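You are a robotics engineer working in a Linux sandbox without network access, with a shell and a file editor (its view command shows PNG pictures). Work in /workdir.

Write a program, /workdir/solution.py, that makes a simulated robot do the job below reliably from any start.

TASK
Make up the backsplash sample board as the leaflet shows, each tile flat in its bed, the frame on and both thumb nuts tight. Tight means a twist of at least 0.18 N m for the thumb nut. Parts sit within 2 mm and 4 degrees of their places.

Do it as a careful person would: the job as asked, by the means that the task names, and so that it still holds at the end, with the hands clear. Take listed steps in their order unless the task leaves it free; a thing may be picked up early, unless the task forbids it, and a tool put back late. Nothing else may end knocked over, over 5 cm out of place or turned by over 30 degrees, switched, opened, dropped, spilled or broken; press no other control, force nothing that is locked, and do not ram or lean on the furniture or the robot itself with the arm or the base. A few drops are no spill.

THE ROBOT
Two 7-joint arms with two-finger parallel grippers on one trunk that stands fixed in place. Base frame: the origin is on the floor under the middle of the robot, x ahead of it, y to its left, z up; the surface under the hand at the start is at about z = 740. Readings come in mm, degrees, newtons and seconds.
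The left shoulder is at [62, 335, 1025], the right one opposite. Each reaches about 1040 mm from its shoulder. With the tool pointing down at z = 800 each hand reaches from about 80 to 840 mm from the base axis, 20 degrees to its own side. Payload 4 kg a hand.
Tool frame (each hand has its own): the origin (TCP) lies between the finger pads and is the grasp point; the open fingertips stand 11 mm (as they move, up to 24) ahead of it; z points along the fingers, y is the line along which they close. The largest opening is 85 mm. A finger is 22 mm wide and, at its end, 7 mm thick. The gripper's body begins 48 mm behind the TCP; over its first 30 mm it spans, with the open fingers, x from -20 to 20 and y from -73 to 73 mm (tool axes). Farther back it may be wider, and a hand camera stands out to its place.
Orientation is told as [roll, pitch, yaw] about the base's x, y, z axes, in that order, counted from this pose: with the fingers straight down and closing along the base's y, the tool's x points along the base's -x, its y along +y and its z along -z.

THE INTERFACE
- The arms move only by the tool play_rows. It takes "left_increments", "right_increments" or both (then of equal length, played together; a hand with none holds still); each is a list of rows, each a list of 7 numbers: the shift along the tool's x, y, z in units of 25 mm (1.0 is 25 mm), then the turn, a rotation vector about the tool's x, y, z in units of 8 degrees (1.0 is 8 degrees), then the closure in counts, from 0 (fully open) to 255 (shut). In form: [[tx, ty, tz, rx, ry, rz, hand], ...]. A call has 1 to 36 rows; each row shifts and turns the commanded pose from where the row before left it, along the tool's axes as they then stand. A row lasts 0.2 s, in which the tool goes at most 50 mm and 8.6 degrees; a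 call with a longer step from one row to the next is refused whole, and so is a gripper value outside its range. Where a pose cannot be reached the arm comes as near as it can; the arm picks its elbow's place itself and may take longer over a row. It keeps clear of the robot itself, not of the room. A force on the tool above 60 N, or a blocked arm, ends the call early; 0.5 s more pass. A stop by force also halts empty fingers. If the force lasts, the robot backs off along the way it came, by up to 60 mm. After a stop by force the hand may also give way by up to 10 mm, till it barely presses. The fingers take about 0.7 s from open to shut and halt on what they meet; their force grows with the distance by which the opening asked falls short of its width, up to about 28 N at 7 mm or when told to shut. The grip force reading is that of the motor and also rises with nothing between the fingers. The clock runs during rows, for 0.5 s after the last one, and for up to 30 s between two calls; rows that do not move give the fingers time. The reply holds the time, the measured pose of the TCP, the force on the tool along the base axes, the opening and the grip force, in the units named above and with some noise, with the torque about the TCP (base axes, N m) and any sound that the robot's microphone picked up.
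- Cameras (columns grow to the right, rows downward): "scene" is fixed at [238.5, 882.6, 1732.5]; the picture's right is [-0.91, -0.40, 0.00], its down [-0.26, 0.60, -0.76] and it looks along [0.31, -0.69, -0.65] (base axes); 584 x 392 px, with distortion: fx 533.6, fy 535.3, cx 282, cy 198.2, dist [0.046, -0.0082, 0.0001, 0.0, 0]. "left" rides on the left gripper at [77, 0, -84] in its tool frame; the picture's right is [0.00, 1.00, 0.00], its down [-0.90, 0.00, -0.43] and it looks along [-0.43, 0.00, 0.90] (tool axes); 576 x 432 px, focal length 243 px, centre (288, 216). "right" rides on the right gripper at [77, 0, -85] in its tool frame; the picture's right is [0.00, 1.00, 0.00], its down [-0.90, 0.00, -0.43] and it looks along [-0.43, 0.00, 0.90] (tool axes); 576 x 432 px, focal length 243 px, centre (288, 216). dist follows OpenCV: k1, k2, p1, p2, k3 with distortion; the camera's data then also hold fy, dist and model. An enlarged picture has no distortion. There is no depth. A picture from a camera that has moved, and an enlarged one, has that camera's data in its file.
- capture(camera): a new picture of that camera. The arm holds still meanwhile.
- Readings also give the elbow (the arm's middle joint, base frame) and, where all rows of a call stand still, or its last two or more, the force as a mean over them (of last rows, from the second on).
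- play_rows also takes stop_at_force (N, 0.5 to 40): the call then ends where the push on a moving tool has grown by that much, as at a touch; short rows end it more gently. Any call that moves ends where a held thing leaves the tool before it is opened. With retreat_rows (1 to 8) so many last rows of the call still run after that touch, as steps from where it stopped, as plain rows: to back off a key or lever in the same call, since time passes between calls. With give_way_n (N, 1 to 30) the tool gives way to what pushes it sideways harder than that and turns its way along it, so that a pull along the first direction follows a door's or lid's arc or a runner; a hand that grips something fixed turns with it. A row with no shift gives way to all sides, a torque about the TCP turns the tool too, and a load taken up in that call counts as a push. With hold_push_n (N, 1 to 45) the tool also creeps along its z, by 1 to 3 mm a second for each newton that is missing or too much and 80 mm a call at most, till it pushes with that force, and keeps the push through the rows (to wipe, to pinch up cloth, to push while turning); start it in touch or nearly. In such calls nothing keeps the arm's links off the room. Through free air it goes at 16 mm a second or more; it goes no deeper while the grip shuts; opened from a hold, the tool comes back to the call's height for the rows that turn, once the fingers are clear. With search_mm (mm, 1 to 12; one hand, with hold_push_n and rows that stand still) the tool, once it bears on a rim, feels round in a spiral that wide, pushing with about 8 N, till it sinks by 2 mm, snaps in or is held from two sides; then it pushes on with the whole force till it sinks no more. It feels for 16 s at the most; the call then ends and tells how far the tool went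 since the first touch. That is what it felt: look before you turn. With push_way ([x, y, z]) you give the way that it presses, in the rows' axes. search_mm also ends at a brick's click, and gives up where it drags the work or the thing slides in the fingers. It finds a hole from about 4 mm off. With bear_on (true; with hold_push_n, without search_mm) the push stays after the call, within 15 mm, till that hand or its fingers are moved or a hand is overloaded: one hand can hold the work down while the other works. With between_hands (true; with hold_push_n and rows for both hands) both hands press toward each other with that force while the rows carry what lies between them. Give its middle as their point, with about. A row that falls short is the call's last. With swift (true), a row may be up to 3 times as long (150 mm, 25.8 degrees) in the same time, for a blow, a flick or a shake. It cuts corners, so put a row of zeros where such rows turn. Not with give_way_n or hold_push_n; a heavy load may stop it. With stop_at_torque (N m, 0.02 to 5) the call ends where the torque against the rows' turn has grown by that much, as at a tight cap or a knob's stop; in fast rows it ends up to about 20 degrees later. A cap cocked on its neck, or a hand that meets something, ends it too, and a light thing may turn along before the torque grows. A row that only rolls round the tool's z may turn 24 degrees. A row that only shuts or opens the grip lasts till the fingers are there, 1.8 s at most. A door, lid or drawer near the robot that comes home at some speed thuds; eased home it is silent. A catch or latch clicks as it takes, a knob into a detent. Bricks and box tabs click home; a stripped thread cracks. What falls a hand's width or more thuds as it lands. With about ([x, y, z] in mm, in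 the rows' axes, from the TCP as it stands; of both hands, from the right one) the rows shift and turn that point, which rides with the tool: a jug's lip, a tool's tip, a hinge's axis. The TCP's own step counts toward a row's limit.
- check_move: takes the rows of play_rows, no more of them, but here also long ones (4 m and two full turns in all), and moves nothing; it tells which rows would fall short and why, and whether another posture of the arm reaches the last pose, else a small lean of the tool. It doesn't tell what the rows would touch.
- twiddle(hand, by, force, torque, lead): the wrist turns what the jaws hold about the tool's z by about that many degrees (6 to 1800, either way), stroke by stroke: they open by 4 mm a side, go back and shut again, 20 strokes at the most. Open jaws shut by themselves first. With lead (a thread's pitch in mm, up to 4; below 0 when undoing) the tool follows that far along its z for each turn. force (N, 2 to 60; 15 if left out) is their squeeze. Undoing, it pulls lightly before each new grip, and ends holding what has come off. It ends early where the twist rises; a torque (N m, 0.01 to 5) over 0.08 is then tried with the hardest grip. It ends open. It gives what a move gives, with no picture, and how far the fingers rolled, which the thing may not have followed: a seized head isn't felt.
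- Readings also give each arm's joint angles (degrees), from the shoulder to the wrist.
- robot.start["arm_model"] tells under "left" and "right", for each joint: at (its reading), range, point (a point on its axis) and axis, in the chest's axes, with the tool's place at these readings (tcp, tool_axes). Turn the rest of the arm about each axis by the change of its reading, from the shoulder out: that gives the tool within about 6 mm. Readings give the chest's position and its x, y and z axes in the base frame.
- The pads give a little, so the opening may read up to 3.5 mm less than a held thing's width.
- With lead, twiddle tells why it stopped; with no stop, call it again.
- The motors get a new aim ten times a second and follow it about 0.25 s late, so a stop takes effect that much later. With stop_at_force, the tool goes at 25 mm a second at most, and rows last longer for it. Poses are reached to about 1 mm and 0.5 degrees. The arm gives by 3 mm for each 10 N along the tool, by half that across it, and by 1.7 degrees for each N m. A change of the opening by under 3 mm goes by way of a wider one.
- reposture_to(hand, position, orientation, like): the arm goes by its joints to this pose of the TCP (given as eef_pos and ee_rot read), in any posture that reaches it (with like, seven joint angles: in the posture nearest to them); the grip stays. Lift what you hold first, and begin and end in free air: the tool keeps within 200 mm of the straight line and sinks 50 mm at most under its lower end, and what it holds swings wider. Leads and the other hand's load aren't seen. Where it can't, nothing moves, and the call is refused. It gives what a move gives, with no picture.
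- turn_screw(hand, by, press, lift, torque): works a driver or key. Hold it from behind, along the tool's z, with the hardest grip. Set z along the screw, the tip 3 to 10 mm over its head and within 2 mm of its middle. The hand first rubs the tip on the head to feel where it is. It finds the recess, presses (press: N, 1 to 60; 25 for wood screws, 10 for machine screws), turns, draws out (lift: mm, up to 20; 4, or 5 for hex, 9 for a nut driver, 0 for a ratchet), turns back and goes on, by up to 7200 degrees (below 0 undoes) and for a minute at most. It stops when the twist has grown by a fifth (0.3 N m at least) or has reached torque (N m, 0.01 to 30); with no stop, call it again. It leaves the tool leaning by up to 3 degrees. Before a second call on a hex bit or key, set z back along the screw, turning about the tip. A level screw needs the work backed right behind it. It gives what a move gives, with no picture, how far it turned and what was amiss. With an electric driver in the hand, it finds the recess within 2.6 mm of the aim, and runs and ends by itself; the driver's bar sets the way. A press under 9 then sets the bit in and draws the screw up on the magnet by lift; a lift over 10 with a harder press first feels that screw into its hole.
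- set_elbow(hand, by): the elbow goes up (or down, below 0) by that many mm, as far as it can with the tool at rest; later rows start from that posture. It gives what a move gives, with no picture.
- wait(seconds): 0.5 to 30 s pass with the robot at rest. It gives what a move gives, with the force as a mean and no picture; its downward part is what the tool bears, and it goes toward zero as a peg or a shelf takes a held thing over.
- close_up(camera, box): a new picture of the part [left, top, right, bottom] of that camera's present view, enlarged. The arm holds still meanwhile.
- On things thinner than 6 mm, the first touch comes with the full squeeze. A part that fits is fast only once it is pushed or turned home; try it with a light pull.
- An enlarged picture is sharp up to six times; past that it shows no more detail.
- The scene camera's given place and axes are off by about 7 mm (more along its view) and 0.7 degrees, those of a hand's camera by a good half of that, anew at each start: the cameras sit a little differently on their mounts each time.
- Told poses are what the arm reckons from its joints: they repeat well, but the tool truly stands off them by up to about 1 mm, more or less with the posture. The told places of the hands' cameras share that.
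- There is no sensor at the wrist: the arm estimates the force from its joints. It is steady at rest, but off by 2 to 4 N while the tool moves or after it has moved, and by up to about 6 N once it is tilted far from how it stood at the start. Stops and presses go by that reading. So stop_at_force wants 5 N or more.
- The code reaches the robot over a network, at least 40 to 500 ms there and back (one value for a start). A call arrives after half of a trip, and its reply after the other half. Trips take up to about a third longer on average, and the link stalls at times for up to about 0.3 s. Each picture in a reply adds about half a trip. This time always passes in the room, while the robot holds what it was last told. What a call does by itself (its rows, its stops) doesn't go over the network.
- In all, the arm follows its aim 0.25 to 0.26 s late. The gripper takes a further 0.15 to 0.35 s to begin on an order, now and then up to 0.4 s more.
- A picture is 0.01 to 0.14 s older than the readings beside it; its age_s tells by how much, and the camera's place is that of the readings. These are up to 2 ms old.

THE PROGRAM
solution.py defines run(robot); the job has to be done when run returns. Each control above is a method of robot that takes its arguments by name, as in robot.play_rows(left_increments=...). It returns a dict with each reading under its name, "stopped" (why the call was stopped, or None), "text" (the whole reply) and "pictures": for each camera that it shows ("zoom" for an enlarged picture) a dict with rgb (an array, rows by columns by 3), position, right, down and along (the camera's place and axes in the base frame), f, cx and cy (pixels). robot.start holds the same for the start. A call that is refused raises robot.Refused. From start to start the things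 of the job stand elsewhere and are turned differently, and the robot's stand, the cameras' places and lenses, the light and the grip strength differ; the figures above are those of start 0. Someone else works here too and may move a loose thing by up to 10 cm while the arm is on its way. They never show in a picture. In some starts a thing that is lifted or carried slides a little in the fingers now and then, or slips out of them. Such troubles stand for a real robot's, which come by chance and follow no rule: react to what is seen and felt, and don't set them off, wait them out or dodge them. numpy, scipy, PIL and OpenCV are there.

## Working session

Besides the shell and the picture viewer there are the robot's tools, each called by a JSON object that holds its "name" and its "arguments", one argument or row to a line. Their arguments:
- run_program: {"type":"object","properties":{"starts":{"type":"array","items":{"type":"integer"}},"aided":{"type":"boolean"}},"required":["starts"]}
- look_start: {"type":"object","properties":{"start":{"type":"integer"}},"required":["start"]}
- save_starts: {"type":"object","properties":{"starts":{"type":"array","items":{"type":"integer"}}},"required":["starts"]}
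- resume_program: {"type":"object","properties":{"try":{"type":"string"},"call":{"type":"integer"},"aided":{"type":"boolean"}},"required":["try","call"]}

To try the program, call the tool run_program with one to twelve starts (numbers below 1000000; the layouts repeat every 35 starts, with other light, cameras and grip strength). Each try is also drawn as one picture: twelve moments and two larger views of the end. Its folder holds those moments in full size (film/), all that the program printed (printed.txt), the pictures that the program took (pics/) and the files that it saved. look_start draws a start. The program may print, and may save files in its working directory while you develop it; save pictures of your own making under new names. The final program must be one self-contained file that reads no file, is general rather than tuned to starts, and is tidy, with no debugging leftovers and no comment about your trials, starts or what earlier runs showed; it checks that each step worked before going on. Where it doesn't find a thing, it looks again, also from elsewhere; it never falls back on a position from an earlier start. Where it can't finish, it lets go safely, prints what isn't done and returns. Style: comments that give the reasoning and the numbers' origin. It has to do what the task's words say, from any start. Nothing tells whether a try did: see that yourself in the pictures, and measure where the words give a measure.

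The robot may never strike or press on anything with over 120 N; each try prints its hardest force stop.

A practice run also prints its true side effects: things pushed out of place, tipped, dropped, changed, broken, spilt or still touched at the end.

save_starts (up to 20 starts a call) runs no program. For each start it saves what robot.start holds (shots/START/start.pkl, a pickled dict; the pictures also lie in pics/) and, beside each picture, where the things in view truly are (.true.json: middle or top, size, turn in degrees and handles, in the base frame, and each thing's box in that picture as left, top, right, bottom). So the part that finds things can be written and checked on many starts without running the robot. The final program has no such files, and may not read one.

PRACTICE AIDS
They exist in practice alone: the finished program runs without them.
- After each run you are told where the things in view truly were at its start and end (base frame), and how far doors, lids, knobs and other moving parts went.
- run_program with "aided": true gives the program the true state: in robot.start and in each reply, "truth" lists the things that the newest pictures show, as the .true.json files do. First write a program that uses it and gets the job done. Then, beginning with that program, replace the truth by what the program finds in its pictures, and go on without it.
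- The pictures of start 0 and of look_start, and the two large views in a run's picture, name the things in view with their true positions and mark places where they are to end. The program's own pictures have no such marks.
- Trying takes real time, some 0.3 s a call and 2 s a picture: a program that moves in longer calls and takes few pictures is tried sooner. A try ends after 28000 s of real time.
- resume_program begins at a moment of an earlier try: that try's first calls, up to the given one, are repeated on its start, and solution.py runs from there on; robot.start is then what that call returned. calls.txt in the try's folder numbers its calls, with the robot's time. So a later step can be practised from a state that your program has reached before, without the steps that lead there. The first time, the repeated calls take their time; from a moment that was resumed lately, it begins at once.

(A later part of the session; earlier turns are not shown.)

{"name": "run_program", "arguments": {
  "starts": [21,8,20,26,5,6,14,19,22,27],
  "aided": true
}}

```text
start 21: the program ran to its end; ended at 1450 s after 662 calls; force stops 0; side effects: none; picture: runs/016_start21/film.png
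truly, at the start (base frame, mm): sample board middle [667.0, -112.0, 762.0], turned 12.0 degrees; travertine tile middle [562.0, -532.0, 745.0], turned -149.0 degrees; travertine tile middle [831.0, -502.0, 745.0], turned -58.0 degrees; medium slate strip middle [916.0, -372.0, 745.0], turned -9.0 degrees; short glass strip middle [594.0, -299.0, 745.0], turned -89.0 degrees; long glass strip middle [501.0, -319.0, 745.0], turned -92.0 degrees; short marble strip middle [521.0, -431.0, 745.0], turned 24.0 degrees; long glass strip middle [612.0, -429.0, 745.0], turned 44.0 degrees; medium glass strip middle [547.0, -339.0, 745.0], turned -88.0 degrees; travertine tile middle [733.0, -311.0, 745.0], turned 152.0 degrees; travertine tile middle [719.0, -489.0, 745.0], turned -63.0 degrees; sample frame middle [677.0, 182.0, 744.0], turned -5.0 degrees; thumb nut middle [610.0, 326.0, 747.0], turned 88.0 degrees; thumb nut middle [822.0, 331.0, 747.0], turned -178.0 degrees
truly, at the end (base frame, mm): sample board middle [626.0, -224.0, 762.0], turned 14.0 degrees; travertine tile middle [589.0, -288.0, 759.0], turned -166.0 degrees; travertine tile middle [690.0, -263.0, 759.0], turned 14.0 degrees; medium slate strip middle [555.0, -227.0, 759.0], turned 14.0 degrees; short glass strip middle [609.0, -214.0, 759.0], turned 14.0 degrees; long glass strip middle [677.0, -197.0, 759.0], turned -166.0 degrees; short marble strip middle [550.0, -256.0, 759.0], turned 14.0 degrees; long glass strip middle [618.0, -239.0, 759.0], turned 14.0 degrees; medium glass strip middle [697.0, -220.0, 759.0], turned 14.0 degrees; travertine tile middle [563.0, -183.0, 759.0], turned -166.0 degrees; travertine tile middle [664.0, -159.0, 759.0], turned 14.0 degrees; sample frame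 middle [625.0, -224.0, 769.0], turned 14.0 degrees; thumb nut middle [507.0, -253.0, 780.0], turned 42.0 degrees; thumb nut middle [744.0, -194.0, 780.0], turned 133.0 degrees; model end wall middle [610.0, -637.0, 780.0], turned 0.0 degrees; model partition middle [610.0, -679.0, 780.0], turned 0.0 degrees
Working on the travertine at (52, -54): the right arm stopped in row 18 (right hand): the held thing left the tool; the commanded pose is now the measured one. Looking again.
The board is made up: ten tiles, the frame, both nuts tight.

start 8: the program ran to its end; ended at 1113 s after 619 calls; force stops 0; side effects: none; picture: runs/016_start8/film.png
truly, at the start (base frame, mm): sample board middle [723.0, 239.0, 762.0], turned 89.0 degrees; travertine tile middle [574.0, 162.0, 745.0], turned 83.0 degrees; travertine tile middle [659.0, -173.0, 745.0], turned -94.0 degrees; medium slate strip middle [569.0, -139.0, 745.0], turned 100.0 degrees; short glass strip middle [782.0, -224.0, 745.0], turned 170.0 degrees; long glass strip middle [533.0, -42.0, 745.0], turned -76.0 degrees; short marble strip middle [556.0, -218.0, 745.0], turned -72.0 degrees; long glass strip middle [595.0, -31.0, 745.0], turned -83.0 degrees; medium glass strip middle [834.0, 0.0, 745.0], turned -64.0 degrees; travertine tile middle [681.0, 29.0, 745.0], turned -96.0 degrees; travertine tile middle [774.0, -152.0, 745.0], turned 178.0 degrees; sample frame middle [683.0, 516.0, 744.0], turned 1.0 degrees; thumb nut middle [530.0, 293.0, 747.0], turned -25.0 degrees; thumb nut middle [531.0, 674.0, 747.0], turned 113.0 degrees; model end wall middle [610.0, -287.0, 780.0], turned 0.0 degrees; model partition middle [610.0, -329.0, 780.0], turned 0.0 degrees
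truly, at the end (base frame, mm): sample board middle [689.0, 254.0, 762.0], turned 91.0 degrees; travertine tile middle [636.0, 201.0, 759.0], turned 91.0 degrees; travertine tile middle [684.0, -118.0, 745.0], turned -94.0 degrees; medium slate strip middle [677.0, 184.0, 759.0], turned 91.0 degrees; short glass strip middle [676.0, 240.0, 759.0], turned 91.0 degrees; long glass strip middle [675.0, 310.0, 759.0], turned -89.0 degrees; short marble strip middle [705.0, 173.0, 759.0], turned -89.0 degrees; long glass strip middle [714.0, 243.0, 763.0], turned -89.0 degrees; medium glass strip middle [834.0, 0.0, 745.0], turned -64.0 degrees; travertine tile middle [635.0, 305.0, 759.0], turned -89.0 degrees; travertine tile middle [774.0, -152.0, 745.0], turned 178.0 degrees; sample frame middle [683.0, 516.0, 744.0], turned 1.0 degrees; thumb nut middle [530.0, 293.0, 747.0], turned -25.0 degrees; thumb nut middle [531.0, 674.0, 747.0], turned 113.0 degrees; model partition middle [610.0, -329.0, 780.0], turned 0.0 degrees; model door wall middle [685.0, -413.0, 780.0], turned 0.0 degrees
Working on the short black at (-14, 13.5): the travertine is not where it was seen. Looking again.
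Working on the long black at (-12, -13.5): the long black does not go down in its bed. Looking again.
Working on the long black at (-12, -13.5): no long black is in sight. Looking again.
Working on the long black at (-12, -13.5): no long black is in sight. Looking again.
Working on the long black at (-12, -13.5): no long black is in sight. Looking again.
Working on the long black at (-12, -13.5): no long black is in sight. Looking again.
Working on the long black at (-12, -13.5): no long black is in sight. Looking again.
Working on the long black at (-12, -13.5): no long black is in sight. Looking again.
Working on the long black at (-12, -13.5): no long black is in sight. Looking again.
Not done: long black at (-12, -13.5); medium amber at (70, -13.5); travertine at (-52, -54); travertine at (52, -54); frame; nut at (-122, 0); nut at (122, 0)

start 20: the program ran to its end; ended at 1771 s after 826 calls; force stops 0; side effects: none; picture: runs/016_start20/film.png
truly, at the start (base frame, mm): sample board middle [685.0, 119.0, 762.0], turned -90.0 degrees; travertine tile middle [894.0, -102.0, 745.0], turned -141.0 degrees; travertine tile middle [665.0, -225.0, 745.0], turned -92.0 degrees; medium slate strip middle [588.0, -291.0, 745.0], turned 43.0 degrees; short glass strip middle [532.0, 100.0, 745.0], turned -166.0 degrees; long glass strip middle [538.0, -174.0, 745.0], turned -87.0 degrees; short marble strip middle [526.0, -289.0, 745.0], turned 99.0 degrees; long glass strip middle [654.0, -99.0, 745.0], turned -144.0 degrees; medium glass strip middle [531.0, 5.0, 745.0], turned 41.0 degrees; travertine tile middle [758.0, -122.0, 745.0], turned -106.0 degrees; travertine tile middle [882.0, -282.0, 745.0], turned 138.0 degrees; sample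 frame middle [645.0, 423.0, 744.0], turned 1.0 degrees; thumb nut middle [534.0, 248.0, 747.0], turned 140.0 degrees; thumb nut middle [545.0, 570.0, 747.0], turned -163.0 degrees; model end wall middle [610.0, -387.0, 780.0], turned 0.0 degrees; model partition middle [610.0, -429.0, 780.0], turned 0.0 degrees
truly, at the end (base frame, mm): sample board middle [656.0, 143.0, 762.0], turned -89.0 degrees; travertine tile middle [601.0, 194.0, 759.0], turned -89.0 degrees; travertine tile middle [710.0, 195.0, 759.0], turned -89.0 degrees; medium slate strip middle [669.0, 213.0, 759.0], turned 91.0 degrees; short glass strip middle [670.0, 157.0, 759.0], turned 91.0 degrees; long glass strip middle [671.0, 87.0, 759.0], turned -89.0 degrees; short marble strip middle [641.0, 225.0, 759.0], turned 91.0 degrees; long glass strip middle [643.0, 154.0, 759.0], turned -89.0 degrees; medium glass strip middle [644.0, 73.0, 759.0], turned 91.0 degrees; travertine tile middle [712.0, 92.0, 759.0], turned -89.0 degrees; travertine tile middle [603.0, 90.0, 759.0], turned 91.0 degrees; sample frame middle [656.0, 143.0, 769.0], turned 91.0 degrees; thumb nut middle [658.0, 21.0, 780.0], turned 151.0 degrees; model partition middle [610.0, -429.0, 780.0], turned 0.0 degrees; model end wall middle [610.0, -382.0, 780.0], turned 0.0 degrees; model door wall middle [685.0, -513.0, 780.0], turned 0.0 degrees
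Working on the travertine at (-52, 54): the left arm stopped in row 6 (left hand): the held thing left the tool; the commanded pose is now the measured one. Looking again.
Working on the travertine at (-52, 54): the left arm stopped in row 8 (left hand): the held thing left the tool; the commanded pose is now the measured one. Looking again.
Working on the travertine at (52, 54): the left arm stopped in row 8 (left hand): the held thing left the tool; the commanded pose is now the measured one. Looking again.
Working on the slate at (-70, 13.5): the right arm stopped in row 10 (right hand): the held thing left the tool; the commanded pose is now the measured one. Looking again.
Working on the short black at (-14, 13.5): the short black is not where it was seen. Looking again.
The board is made up: ten tiles, the frame, both nuts tight.

start 26: the program ran to its end; ended at 1356 s after 588 calls; force stops 0; side effects: none; picture: runs/016_start26/film.png
truly, at the start (base frame, mm): sample board middle [658.0, -178.0, 762.0], turned 91.0 degrees; travertine tile middle [713.0, -403.0, 745.0], turned -88.0 degrees; travertine tile middle [745.0, -543.0, 745.0], turned -77.0 degrees; medium slate strip middle [651.0, -555.0, 745.0], turned -106.0 degrees; short glass strip middle [901.0, -595.0, 745.0], turned 148.0 degrees; long glass strip middle [573.0, -499.0, 745.0], turned -89.0 degrees; short marble strip middle [592.0, -618.0, 745.0], turned -56.0 degrees; long glass strip middle [641.0, -439.0, 745.0], turned -72.0 degrees; medium glass strip middle [573.0, -370.0, 745.0], turned -121.0 degrees; travertine tile middle [844.0, -350.0, 745.0], turned 51.0 degrees; travertine tile middle [920.0, -519.0, 745.0], turned 162.0 degrees; sample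 frame middle [717.0, 80.0, 744.0], turned 0.0 degrees; thumb nut middle [739.0, 238.0, 747.0], turned -20.0 degrees; thumb nut middle [656.0, 259.0, 747.0], turned 66.0 degrees; model end wall middle [660.0, -687.0, 780.0], turned 0.0 degrees
truly, at the end (base frame, mm): sample board middle [629.0, -167.0, 762.0], turned 94.0 degrees; travertine tile middle [578.0, -223.0, 759.0], turned -86.0 degrees; travertine tile middle [687.0, -215.0, 759.0], turned -86.0 degrees; medium slate strip middle [620.0, -238.0, 759.0], turned -86.0 degrees; short glass strip middle [616.0, -182.0, 759.0], turned 94.0 degrees; long glass strip middle [611.0, -113.0, 759.0], turned -86.0 degrees; short marble strip middle [648.0, -248.0, 759.0], turned -86.0 degrees; long glass strip middle [642.0, -178.0, 759.0], turned -86.0 degrees; medium glass strip middle [636.0, -97.0, 759.0], turned -86.0 degrees; travertine tile middle [570.0, -120.0, 759.0], turned 94.0 degrees; travertine tile middle [678.0, -111.0, 759.0], turned 94.0 degrees; sample frame middle [628.0, -167.0, 769.0], turned 94.0 degrees; thumb nut middle [638.0, -289.0, 780.0], turned -62.0 degrees; thumb nut middle [619.0, -46.0, 780.0], turned 61.0 degrees; model end wall middle [660.0, -687.0, 780.0], turned 0.0 degrees; model partition middle [660.0, -729.0, 780.0], turned 0.0 degrees
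The board is made up: ten tiles, the frame, both nuts tight.

start 5: the program ran to its end; ended at 1650 s after 702 calls; force stops 0; side effects: none; picture: runs/016_start5/film.png
truly, at the start (base frame, mm): sample board middle [688.0, 28.0, 762.0], turned -1.0 degrees; travertine tile middle [652.0, -178.0, 745.0], turned -85.0 degrees; travertine tile middle [674.0, -356.0, 745.0], turned 82.0 degrees; medium slate strip middle [519.0, -393.0, 745.0], turned 52.0 degrees; short glass strip middle [595.0, -155.0, 745.0], turned -93.0 degrees; long glass strip middle [531.0, -240.0, 745.0], turned -98.0 degrees; short marble strip middle [842.0, -399.0, 745.0], turned 69.0 degrees; long glass strip middle [580.0, -252.0, 745.0], turned -95.0 degrees; medium glass strip middle [536.0, -157.0, 745.0], turned 13.0 degrees; travertine tile middle [830.0, -171.0, 745.0], turned -24.0 degrees; travertine tile middle [751.0, -332.0, 745.0], turned -90.0 degrees; sample frame middle [684.0, 285.0, 744.0], turned 11.0 degrees; thumb nut middle [679.0, 450.0, 747.0], turned -136.0 degrees; thumb nut middle [767.0, 465.0, 747.0], turned 130.0 degrees; model end wall middle [610.0, -487.0, 780.0], turned 0.0 degrees; model partition middle [610.0, -529.0, 780.0], turned 0.0 degrees
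truly, at the end (base frame, mm): sample board middle [598.0, 123.0, 761.0], turned 0.0 degrees; travertine tile middle [547.0, 177.0, 758.0], turned 0.0 degrees; travertine tile middle [546.0, 69.0, 758.0], turned 0.0 degrees; medium slate strip middle [529.0, 136.0, 757.0], turned 0.0 degrees; short glass strip middle [584.0, 136.0, 758.0], turned 180.0 degrees; long glass strip middle [654.0, 136.0, 758.0], turned 0.0 degrees; short marble strip middle [517.0, 109.0, 757.0], turned 0.0 degrees; long glass strip middle [586.0, 109.0, 758.0], turned 180.0 degrees; medium glass strip middle [668.0, 109.0, 759.0], turned 0.0 degrees; travertine tile middle [650.0, 68.0, 758.0], turned 0.0 degrees; travertine tile middle [650.0, 176.0, 758.0], turned 180.0 degrees; sample frame middle [597.0, 124.0, 768.0], turned 0.0 degrees; thumb nut middle [476.0, 124.0, 778.0], turned -143.0 degrees; thumb nut middle [720.0, 123.0, 781.0], turned 83.0 degrees; model partition middle [610.0, -529.0, 780.0], turned 0.0 degrees; model end wall middle [610.0, -487.0, 780.0], turned 0.0 degrees
Working on the travertine at (52, 54): something lies where the travertine was to go. Looking again.
The board is made up: ten tiles, the frame, both nuts tight.

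start 6: the program ran to its end; ended at 1301 s after 589 calls; force stops 0; side effects: none; picture: runs/016_start6/film.png
truly, at the start (base frame, mm): sample board middle [668.0, -60.0, 762.0], turned -5.0 degrees; travertine tile middle [639.0, -324.0, 745.0], turned 29.0 degrees; travertine tile middle [684.0, -524.0, 745.0], turned -97.0 degrees; medium slate strip middle [788.0, -245.0, 745.0], turned -126.0 degrees; short glass strip middle [817.0, -366.0, 745.0], turned 93.0 degrees; long glass strip middle [546.0, -351.0, 745.0], turned -102.0 degrees; short marble strip middle [610.0, -526.0, 745.0], turned -155.0 degrees; long glass strip middle [635.0, -227.0, 745.0], turned -155.0 degrees; medium glass strip middle [730.0, -251.0, 745.0], turned 87.0 degrees; travertine tile middle [754.0, -361.0, 745.0], turned -102.0 degrees; travertine tile middle [842.0, -489.0, 745.0], turned -134.0 degrees; sample frame middle [670.0, 162.0, 744.0], turned 1.0 degrees; thumb nut middle [524.0, 307.0, 747.0], turned 161.0 degrees; thumb nut middle [712.0, 319.0, 747.0], turned 131.0 degrees
truly, at the end (base frame, mm): sample board middle [609.0, -148.0, 762.0], turned -4.0 degrees; travertine tile middle [561.0, -90.0, 759.0], turned -4.0 degrees; travertine tile middle [553.0, -198.0, 759.0], turned 176.0 degrees; medium slate strip middle [541.0, -129.0, 759.0], turned 176.0 degrees; short glass strip middle [596.0, -133.0, 759.0], turned 176.0 degrees; long glass strip middle [665.0, -138.0, 759.0], turned 176.0 degrees; short marble strip middle [527.0, -155.0, 759.0], turned 176.0 degrees; long glass strip middle [596.0, -160.0, 759.0], turned 176.0 degrees; medium glass strip middle [677.0, -166.0, 759.0], turned -4.0 degrees; travertine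 tile middle [664.0, -97.0, 759.0], turned 176.0 degrees; travertine tile middle [657.0, -205.0, 759.0], turned 176.0 degrees; sample frame middle [608.0, -149.0, 769.0], turned -4.0 degrees; thumb nut middle [487.0, -139.0, 780.0], turned 116.0 degrees; thumb nut middle [731.0, -156.0, 780.0], turned 88.0 degrees; model end wall middle [610.0, -637.0, 780.0], turned 0.0 degrees; model partition middle [610.0, -679.0, 780.0], turned 0.0 degrees
Working on the nut at (122, 0): the nut is not where it was seen. Looking again.
The board is made up: ten tiles, the frame, both nuts tight.

start 14: the program ran to its end; ended at 243 s after 132 calls; force stops 0; side effects: none; picture: runs/016_start14/film.png
truly, at the start (base frame, mm): sample board middle [646.0, 34.0, 762.0], turned -174.0 degrees; travertine tile middle [663.0, -152.0, 745.0], turned -101.0 degrees; travertine tile middle [592.0, -312.0, 745.0], turned 3.0 degrees; medium slate strip middle [682.0, -396.0, 745.0], turned 72.0 degrees; short glass strip middle [610.0, -406.0, 745.0], turned 98.0 degrees; long glass strip middle [534.0, -389.0, 745.0], turned 155.0 degrees; short marble strip middle [747.0, -316.0, 745.0], turned -119.0 degrees; long glass strip middle [591.0, -176.0, 745.0], turned -93.0 degrees; medium glass strip middle [534.0, -178.0, 745.0], turned -72.0 degrees; travertine tile middle [796.0, -156.0, 745.0], turned -81.0 degrees; travertine tile middle [854.0, -350.0, 745.0], turned -83.0 degrees; sample frame middle [698.0, 292.0, 744.0], turned -10.0 degrees; thumb nut middle [699.0, 459.0, 747.0], turned 148.0 degrees; thumb nut middle [624.0, 456.0, 747.0], turned -53.0 degrees; model end wall middle [610.0, -487.0, 780.0], turned 0.0 degrees; model partition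 middle [610.0, -529.0, 780.0], turned 0.0 degrees
truly, at the end (base frame, mm): sample board middle [614.0, 53.0, 762.0], turned -175.0 degrees; travertine tile middle [670.0, 4.0, 759.0], turned -175.0 degrees; travertine tile middle [592.0, -312.0, 745.0], turned 3.0 degrees; medium slate strip middle [682.0, -396.0, 745.0], turned 72.0 degrees; short glass strip middle [610.0, -406.0, 745.0], turned 98.0 degrees; long glass strip middle [534.0, -389.0, 745.0], turned 155.0 degrees; short marble strip middle [747.0, -316.0, 745.0], turned -119.0 degrees; long glass strip middle [591.0, -176.0, 745.0], turned -93.0 degrees; medium glass strip middle [534.0, -178.0, 745.0], turned -72.0 degrees; travertine tile middle [796.0, -156.0, 745.0], turned -81.0 degrees; travertine tile middle [854.0, -350.0, 745.0], turned -83.0 degrees; sample frame middle [698.0, 292.0, 744.0], turned -10.0 degrees; thumb nut middle [699.0, 459.0, 747.0], turned 148.0 degrees; thumb nut middle [624.0, 456.0, 747.0], turned -53.0 degrees; model partition middle [610.0, -529.0, 780.0], turned 0.0 degrees; model end wall middle [610.0, -487.0, 780.0], turned 0.0 degrees
Working on the travertine at (52, 54): the right arm cannot reach its goal. Looking again.
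Working on the travertine at (52, 54): the right arm cannot reach its goal. Looking again.
Working on the travertine at (52, 54): the right arm cannot reach its goal. Looking again.
Working on the travertine at (52, 54): the right arm cannot reach its goal. Looking again.
Working on the travertine at (52, 54): the right arm cannot reach its goal. Looking again.
Working on the travertine at (52, 54): the right arm cannot reach its goal. Looking again.
Working on the travertine at (52, 54): the right arm cannot reach its goal. Looking again.
Working on the travertine at (52, 54): the right arm cannot reach its goal. Looking again.
Working on the travertine at (52, 54): the right arm cannot reach its goal. Looking again.
Not done: travertine at (52, 54); slate at (-70, 13.5); short black at (-14, 13.5); long amber at (56, 13.5); marble at (-82, -13.5); long black at (-12, -13.5); medium amber at (70, -13.5); travertine at (-52, -54); travertine at (52, -54); frame; nut at (-122, 0); nut at (122, 0)

start 19: the program ran to its end; ended at 1366 s after 728 calls; force stops 1, the hardest at 60 N; side effects: none; picture: runs/016_start19/film.png
truly, at the start (base frame, mm): sample board middle [659.0, 99.0, 762.0], turned -1.0 degrees; travertine tile middle [643.0, -158.0, 745.0], turned -96.0 degrees; travertine tile middle [654.0, -286.0, 745.0], turned -91.0 degrees; medium slate strip middle [554.0, -411.0, 745.0], turned 161.0 degrees; short glass strip middle [847.0, -381.0, 745.0], turned 162.0 degrees; long glass strip middle [529.0, -253.0, 745.0], turned -86.0 degrees; short marble strip middle [806.0, -237.0, 745.0], turned 75.0 degrees; long glass strip middle [587.0, -323.0, 745.0], turned 81.0 degrees; medium glass strip middle [529.0, -138.0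, 745.0], turned 49.0 degrees; travertine tile middle [741.0, -229.0, 745.0], turned 84.0 degrees; travertine tile middle [765.0, -108.0, 745.0], turned -39.0 degrees; sample frame middle [650.0, 322.0, 744.0], turned 1.0 degrees; thumb nut middle [549.0, 469.0, 747.0], turned -9.0 degrees; thumb nut middle [676.0, 488.0, 747.0], turned -106.0 degrees; model end wall middle [610.0, -487.0, 780.0], turned 0.0 degrees; model partition middle [610.0, -529.0, 780.0], turned 0.0 degrees
truly, at the end (base frame, mm): sample board middle [617.0, 185.0, 762.0], turned -1.0 degrees; travertine tile middle [565.0, 240.0, 759.0], turned 179.0 degrees; travertine tile middle [565.0, 132.0, 759.0], turned 179.0 degrees; medium slate strip middle [548.0, 199.0, 759.0], turned 179.0 degrees; short glass strip middle [604.0, 199.0, 759.0], turned 179.0 degrees; long glass strip middle [673.0, 198.0, 759.0], turned -1.0 degrees; short marble strip middle [535.0, 172.0, 759.0], turned -1.0 degrees; long glass strip middle [605.0, 172.0, 759.0], turned -1.0 degrees; medium glass strip middle [686.0, 170.0, 759.0], turned -1.0 degrees; travertine tile middle [670.0, 238.0, 759.0], turned 179.0 degrees; travertine tile middle [668.0, 130.0, 759.0], turned -1.0 degrees; sample frame middle [616.0, 186.0, 769.0], turned -1.0 degrees; thumb nut middle [495.0, 187.0, 780.0], turned -49.0 degrees; thumb nut middle [676.0, 488.0, 747.0], turned -106.0 degrees; model partition middle [610.0, -529.0, 780.0], turned 0.0 degrees; model end wall middle [610.0, -487.0, 780.0], turned 0.0 degrees
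Working on the long amber at (56, 13.5): the long amber is not in the fingers. Looking again.
Working on the nut at (-122, 0): the left arm cannot reach its goal. Looking again.
Working on the nut at (-122, 0): the left arm cannot reach its goal. Looking again.
Working on the nut at (-122, 0): the left arm cannot reach its goal. Looking again.
Working on the nut at (-122, 0): the left arm cannot reach its goal. Looking again.
Working on the nut at (-122, 0): the left arm cannot reach its goal. Looking again.
Working on the nut at (-122, 0): the left arm cannot reach its goal. Looking again.
Working on the nut at (-122, 0): the left arm cannot reach its goal. Looking again.
Working on the nut at (-122, 0): the left arm cannot reach its goal. Looking again.
Not done: nut at (-122, 0); nut at (122, 0)

start 22: the program ran to its end; ended at 2050 s after 827 calls; force stops 0; side effects: none; picture: runs/016_start22/film.png
truly, at the start (base frame, mm): sample board middle [677.0, 24.0, 762.0], turned 6.0 degrees; travertine tile middle [764.0, -251.0, 745.0], turned -87.0 degrees; travertine tile middle [618.0, -347.0, 745.0], turned -100.0 degrees; medium slate strip middle [534.0, -210.0, 745.0], turned 151.0 degrees; short glass strip middle [840.0, -135.0, 745.0], turned 83.0 degrees; long glass strip middle [522.0, -398.0, 745.0], turned 58.0 degrees; short marble strip middle [508.0, -476.0, 745.0], turned -5.0 degrees; long glass strip middle [802.0, -472.0, 745.0], turned -19.0 degrees; medium glass strip middle [719.0, -417.0, 745.0], turned -82.0 degrees; travertine tile middle [649.0, -168.0, 745.0], turned -173.0 degrees; travertine tile middle [949.0, -344.0, 745.0], turned 96.0 degrees; sample frame middle [717.0, 261.0, 744.0], turned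 -6.0 degrees; thumb nut middle [702.0, 425.0, 747.0], turned -119.0 degrees; thumb nut middle [532.0, 183.0, 747.0], turned -12.0 degrees; model end wall middle [610.0, -537.0, 780.0], turned 0.0 degrees; model partition middle [610.0, -579.0, 780.0], turned 0.0 degrees
truly, at the end (base frame, mm): sample board middle [607.0, -140.0, 762.0], turned 8.0 degrees; travertine tile middle [563.0, -200.0, 759.0], turned 8.0 degrees; travertine tile middle [651.0, -79.0, 759.0], turned -172.0 degrees; medium slate strip middle [536.0, -136.0, 759.0], turned -172.0 degrees; short glass strip middle [591.0, -128.0, 759.0], turned 8.0 degrees; long glass strip middle [660.0, -119.0, 759.0], turned 8.0 degrees; short marble strip middle [528.0, -164.0, 759.0], turned 8.0 degrees; long glass strip middle [597.0, -155.0, 759.0], turned 8.0 degrees; medium glass strip middle [678.0, -143.0, 759.0], turned 8.0 degrees; travertine tile middle [548.0, -93.0, 759.0], turned -172.0 degrees; travertine tile middle [666.0, -186.0, 759.0], turned -172.0 degrees; sample frame middle [606.0, -141.0, 769.0], turned 8.0 degrees; thumb nut middle [728.0, -123.0, 780.0], turned 60.0 degrees; thumb nut middle [486.0, -157.0, 780.0], turned -17.0 degrees; model end wall middle [610.0, -537.0, 780.0], turned 0.0 degrees; model partition middle [610.0, -579.0, 780.0], turned 0.0 degrees
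Working on the long amber at (56, 13.5): the right arm stopped in row 6 (right hand): the held thing left the tool; the commanded pose is now the measured one. Looking again.
Working on the travertine at (-52, -54): the right arm stopped in row 6 (right hand): the held thing left the tool; the commanded pose is now the measured one. Looking again.
Working on the nut at (122, 0): the nut is not where it was seen. Looking again.
Working on the nut at (122, 0): the right arm stopped in row 9 (right hand): the held thing left the tool; the commanded pose is now the measured one. Looking again.
Working on the nut at (122, 0): the nut does not go on the stud. Looking again.
The board is made up: ten tiles, the frame, both nuts tight.

start 27: the program ran to its end; ended at 1451 s after 700 calls; force stops 0; side effects: none; picture: runs/016_start27/film.png
truly, at the start (base frame, mm): sample board middle [670.0, 138.0, 762.0], turned 175.0 degrees; travertine tile middle [661.0, -77.0, 745.0], turned -75.0 degrees; travertine tile middle [849.0, -123.0, 745.0], turned 108.0 degrees; medium slate strip middle [538.0, -26.0, 745.0], turned -71.0 degrees; short glass strip middle [839.0, -29.0, 745.0], turned -132.0 degrees; long glass strip middle [528.0, -136.0, 745.0], turned -97.0 degrees; short marble strip middle [637.0, -255.0, 745.0], turned -125.0 degrees; long glass strip middle [584.0, -148.0, 745.0], turned -103.0 degrees; medium glass strip middle [593.0, -37.0, 745.0], turned -92.0 degrees; travertine tile middle [745.0, -94.0, 745.0], turned -98.0 degrees; travertine tile middle [723.0, -277.0, 745.0], turned -106.0 degrees; sample frame middle [670.0, 412.0, 744.0], turned 1.0 degrees; thumb nut middle [683.0, 282.0, 747.0], turned -147.0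 degrees; thumb nut middle [577.0, 550.0, 747.0], turned -11.0 degrees; model end wall middle [610.0, -387.0, 780.0], turned 0.0 degrees; model partition middle [610.0, -429.0, 780.0], turned 0.0 degrees
truly, at the end (base frame, mm): sample board middle [615.0, 173.0, 762.0], turned 177.0 degrees; travertine tile middle [664.0, 116.0, 759.0], turned 177.0 degrees; travertine tile middle [567.0, 229.0, 759.0], turned 177.0 degrees; short glass strip middle [629.0, 158.0, 759.0], turned 177.0 degrees; long glass strip middle [559.0, 162.0, 759.0], turned 177.0 degrees; long glass strip middle [628.0, 185.0, 759.0], turned 177.0 degrees; medium glass strip middle [546.0, 190.0, 759.0], turned 177.0 degrees; travertine tile middle [671.0, 223.0, 759.0], turned 177.0 degrees; travertine tile middle [561.0, 121.0, 759.0], turned 177.0 degrees; sample frame middle [614.0, 174.0, 769.0], turned -3.0 degrees; thumb nut middle [493.0, 180.0, 780.0], turned -55.0 degrees; model partition middle [610.0, -429.0, 780.0], turned 0.0 degrees; model end wall middle [610.0, -387.0, 780.0], turned 0.0 degrees; model door wall middle [685.0, -513.0, 780.0], turned 0.0 degrees; model window wall middle [685.0, -471.0, 780.0], turned 0.0 degrees; wall holder middle [685.0, -450.0, 748.0], turned -90.0 degrees
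The board is made up: ten tiles, the frame, both nuts tight.
```

```bash
cd /workdir; ls; wc -l src/*; ls runs | tail -15; cat build.sh
```

```text
ba0.py
ba1.py
build.sh
cands.pkl
ed.py
exp1.py
exp2.py
exp3.py
lay.py
lib0.py
mont.py
mounts11.pkl
pics
q0.pkl
runs
sheet.py
shots
solution.py
src
src_old
src_v1
src_v2
start0
sv.py
t1.py
t10.py
t11.py
t12.py
t13.py
t14.py
t15.py
t16.py
t17.py
t18.py
t2.py
t3.py
t4.py
t5.py
t6.py
t7.py
t8.py
t9.py
tab.py
tl.py
  298 src/a_core.py
  194 src/b_model.py
  163 src/c_edges.py
  197 src/d_survey.py
   99 src/dev.py
  217 src/e_plan.py
  736 src/f_job.py
 1904 total
015_start2
015_start20
015_start21
015_start26
015_start8
016_start14
016_start19
016_start20
016_start21
016_start22
016_start26
016_start27
016_start5
016_start6
016_start8
#!/bin/bash
cd /workdir
if [ "$1" = final ]; then cat src/[a-z]_*.py > solution.py; else cat src/[a-z]_*.py src/dev.py $1 > solution.py; fi
python3 -m pyflakes solution.py 2>/dev/null | head; python3 -c "import ast;ast.parse(open('solution.py').read())"
cd /tmp && python3 -c "import runpy;runpy.run_path(\"/workdir/solution.py\")"
```

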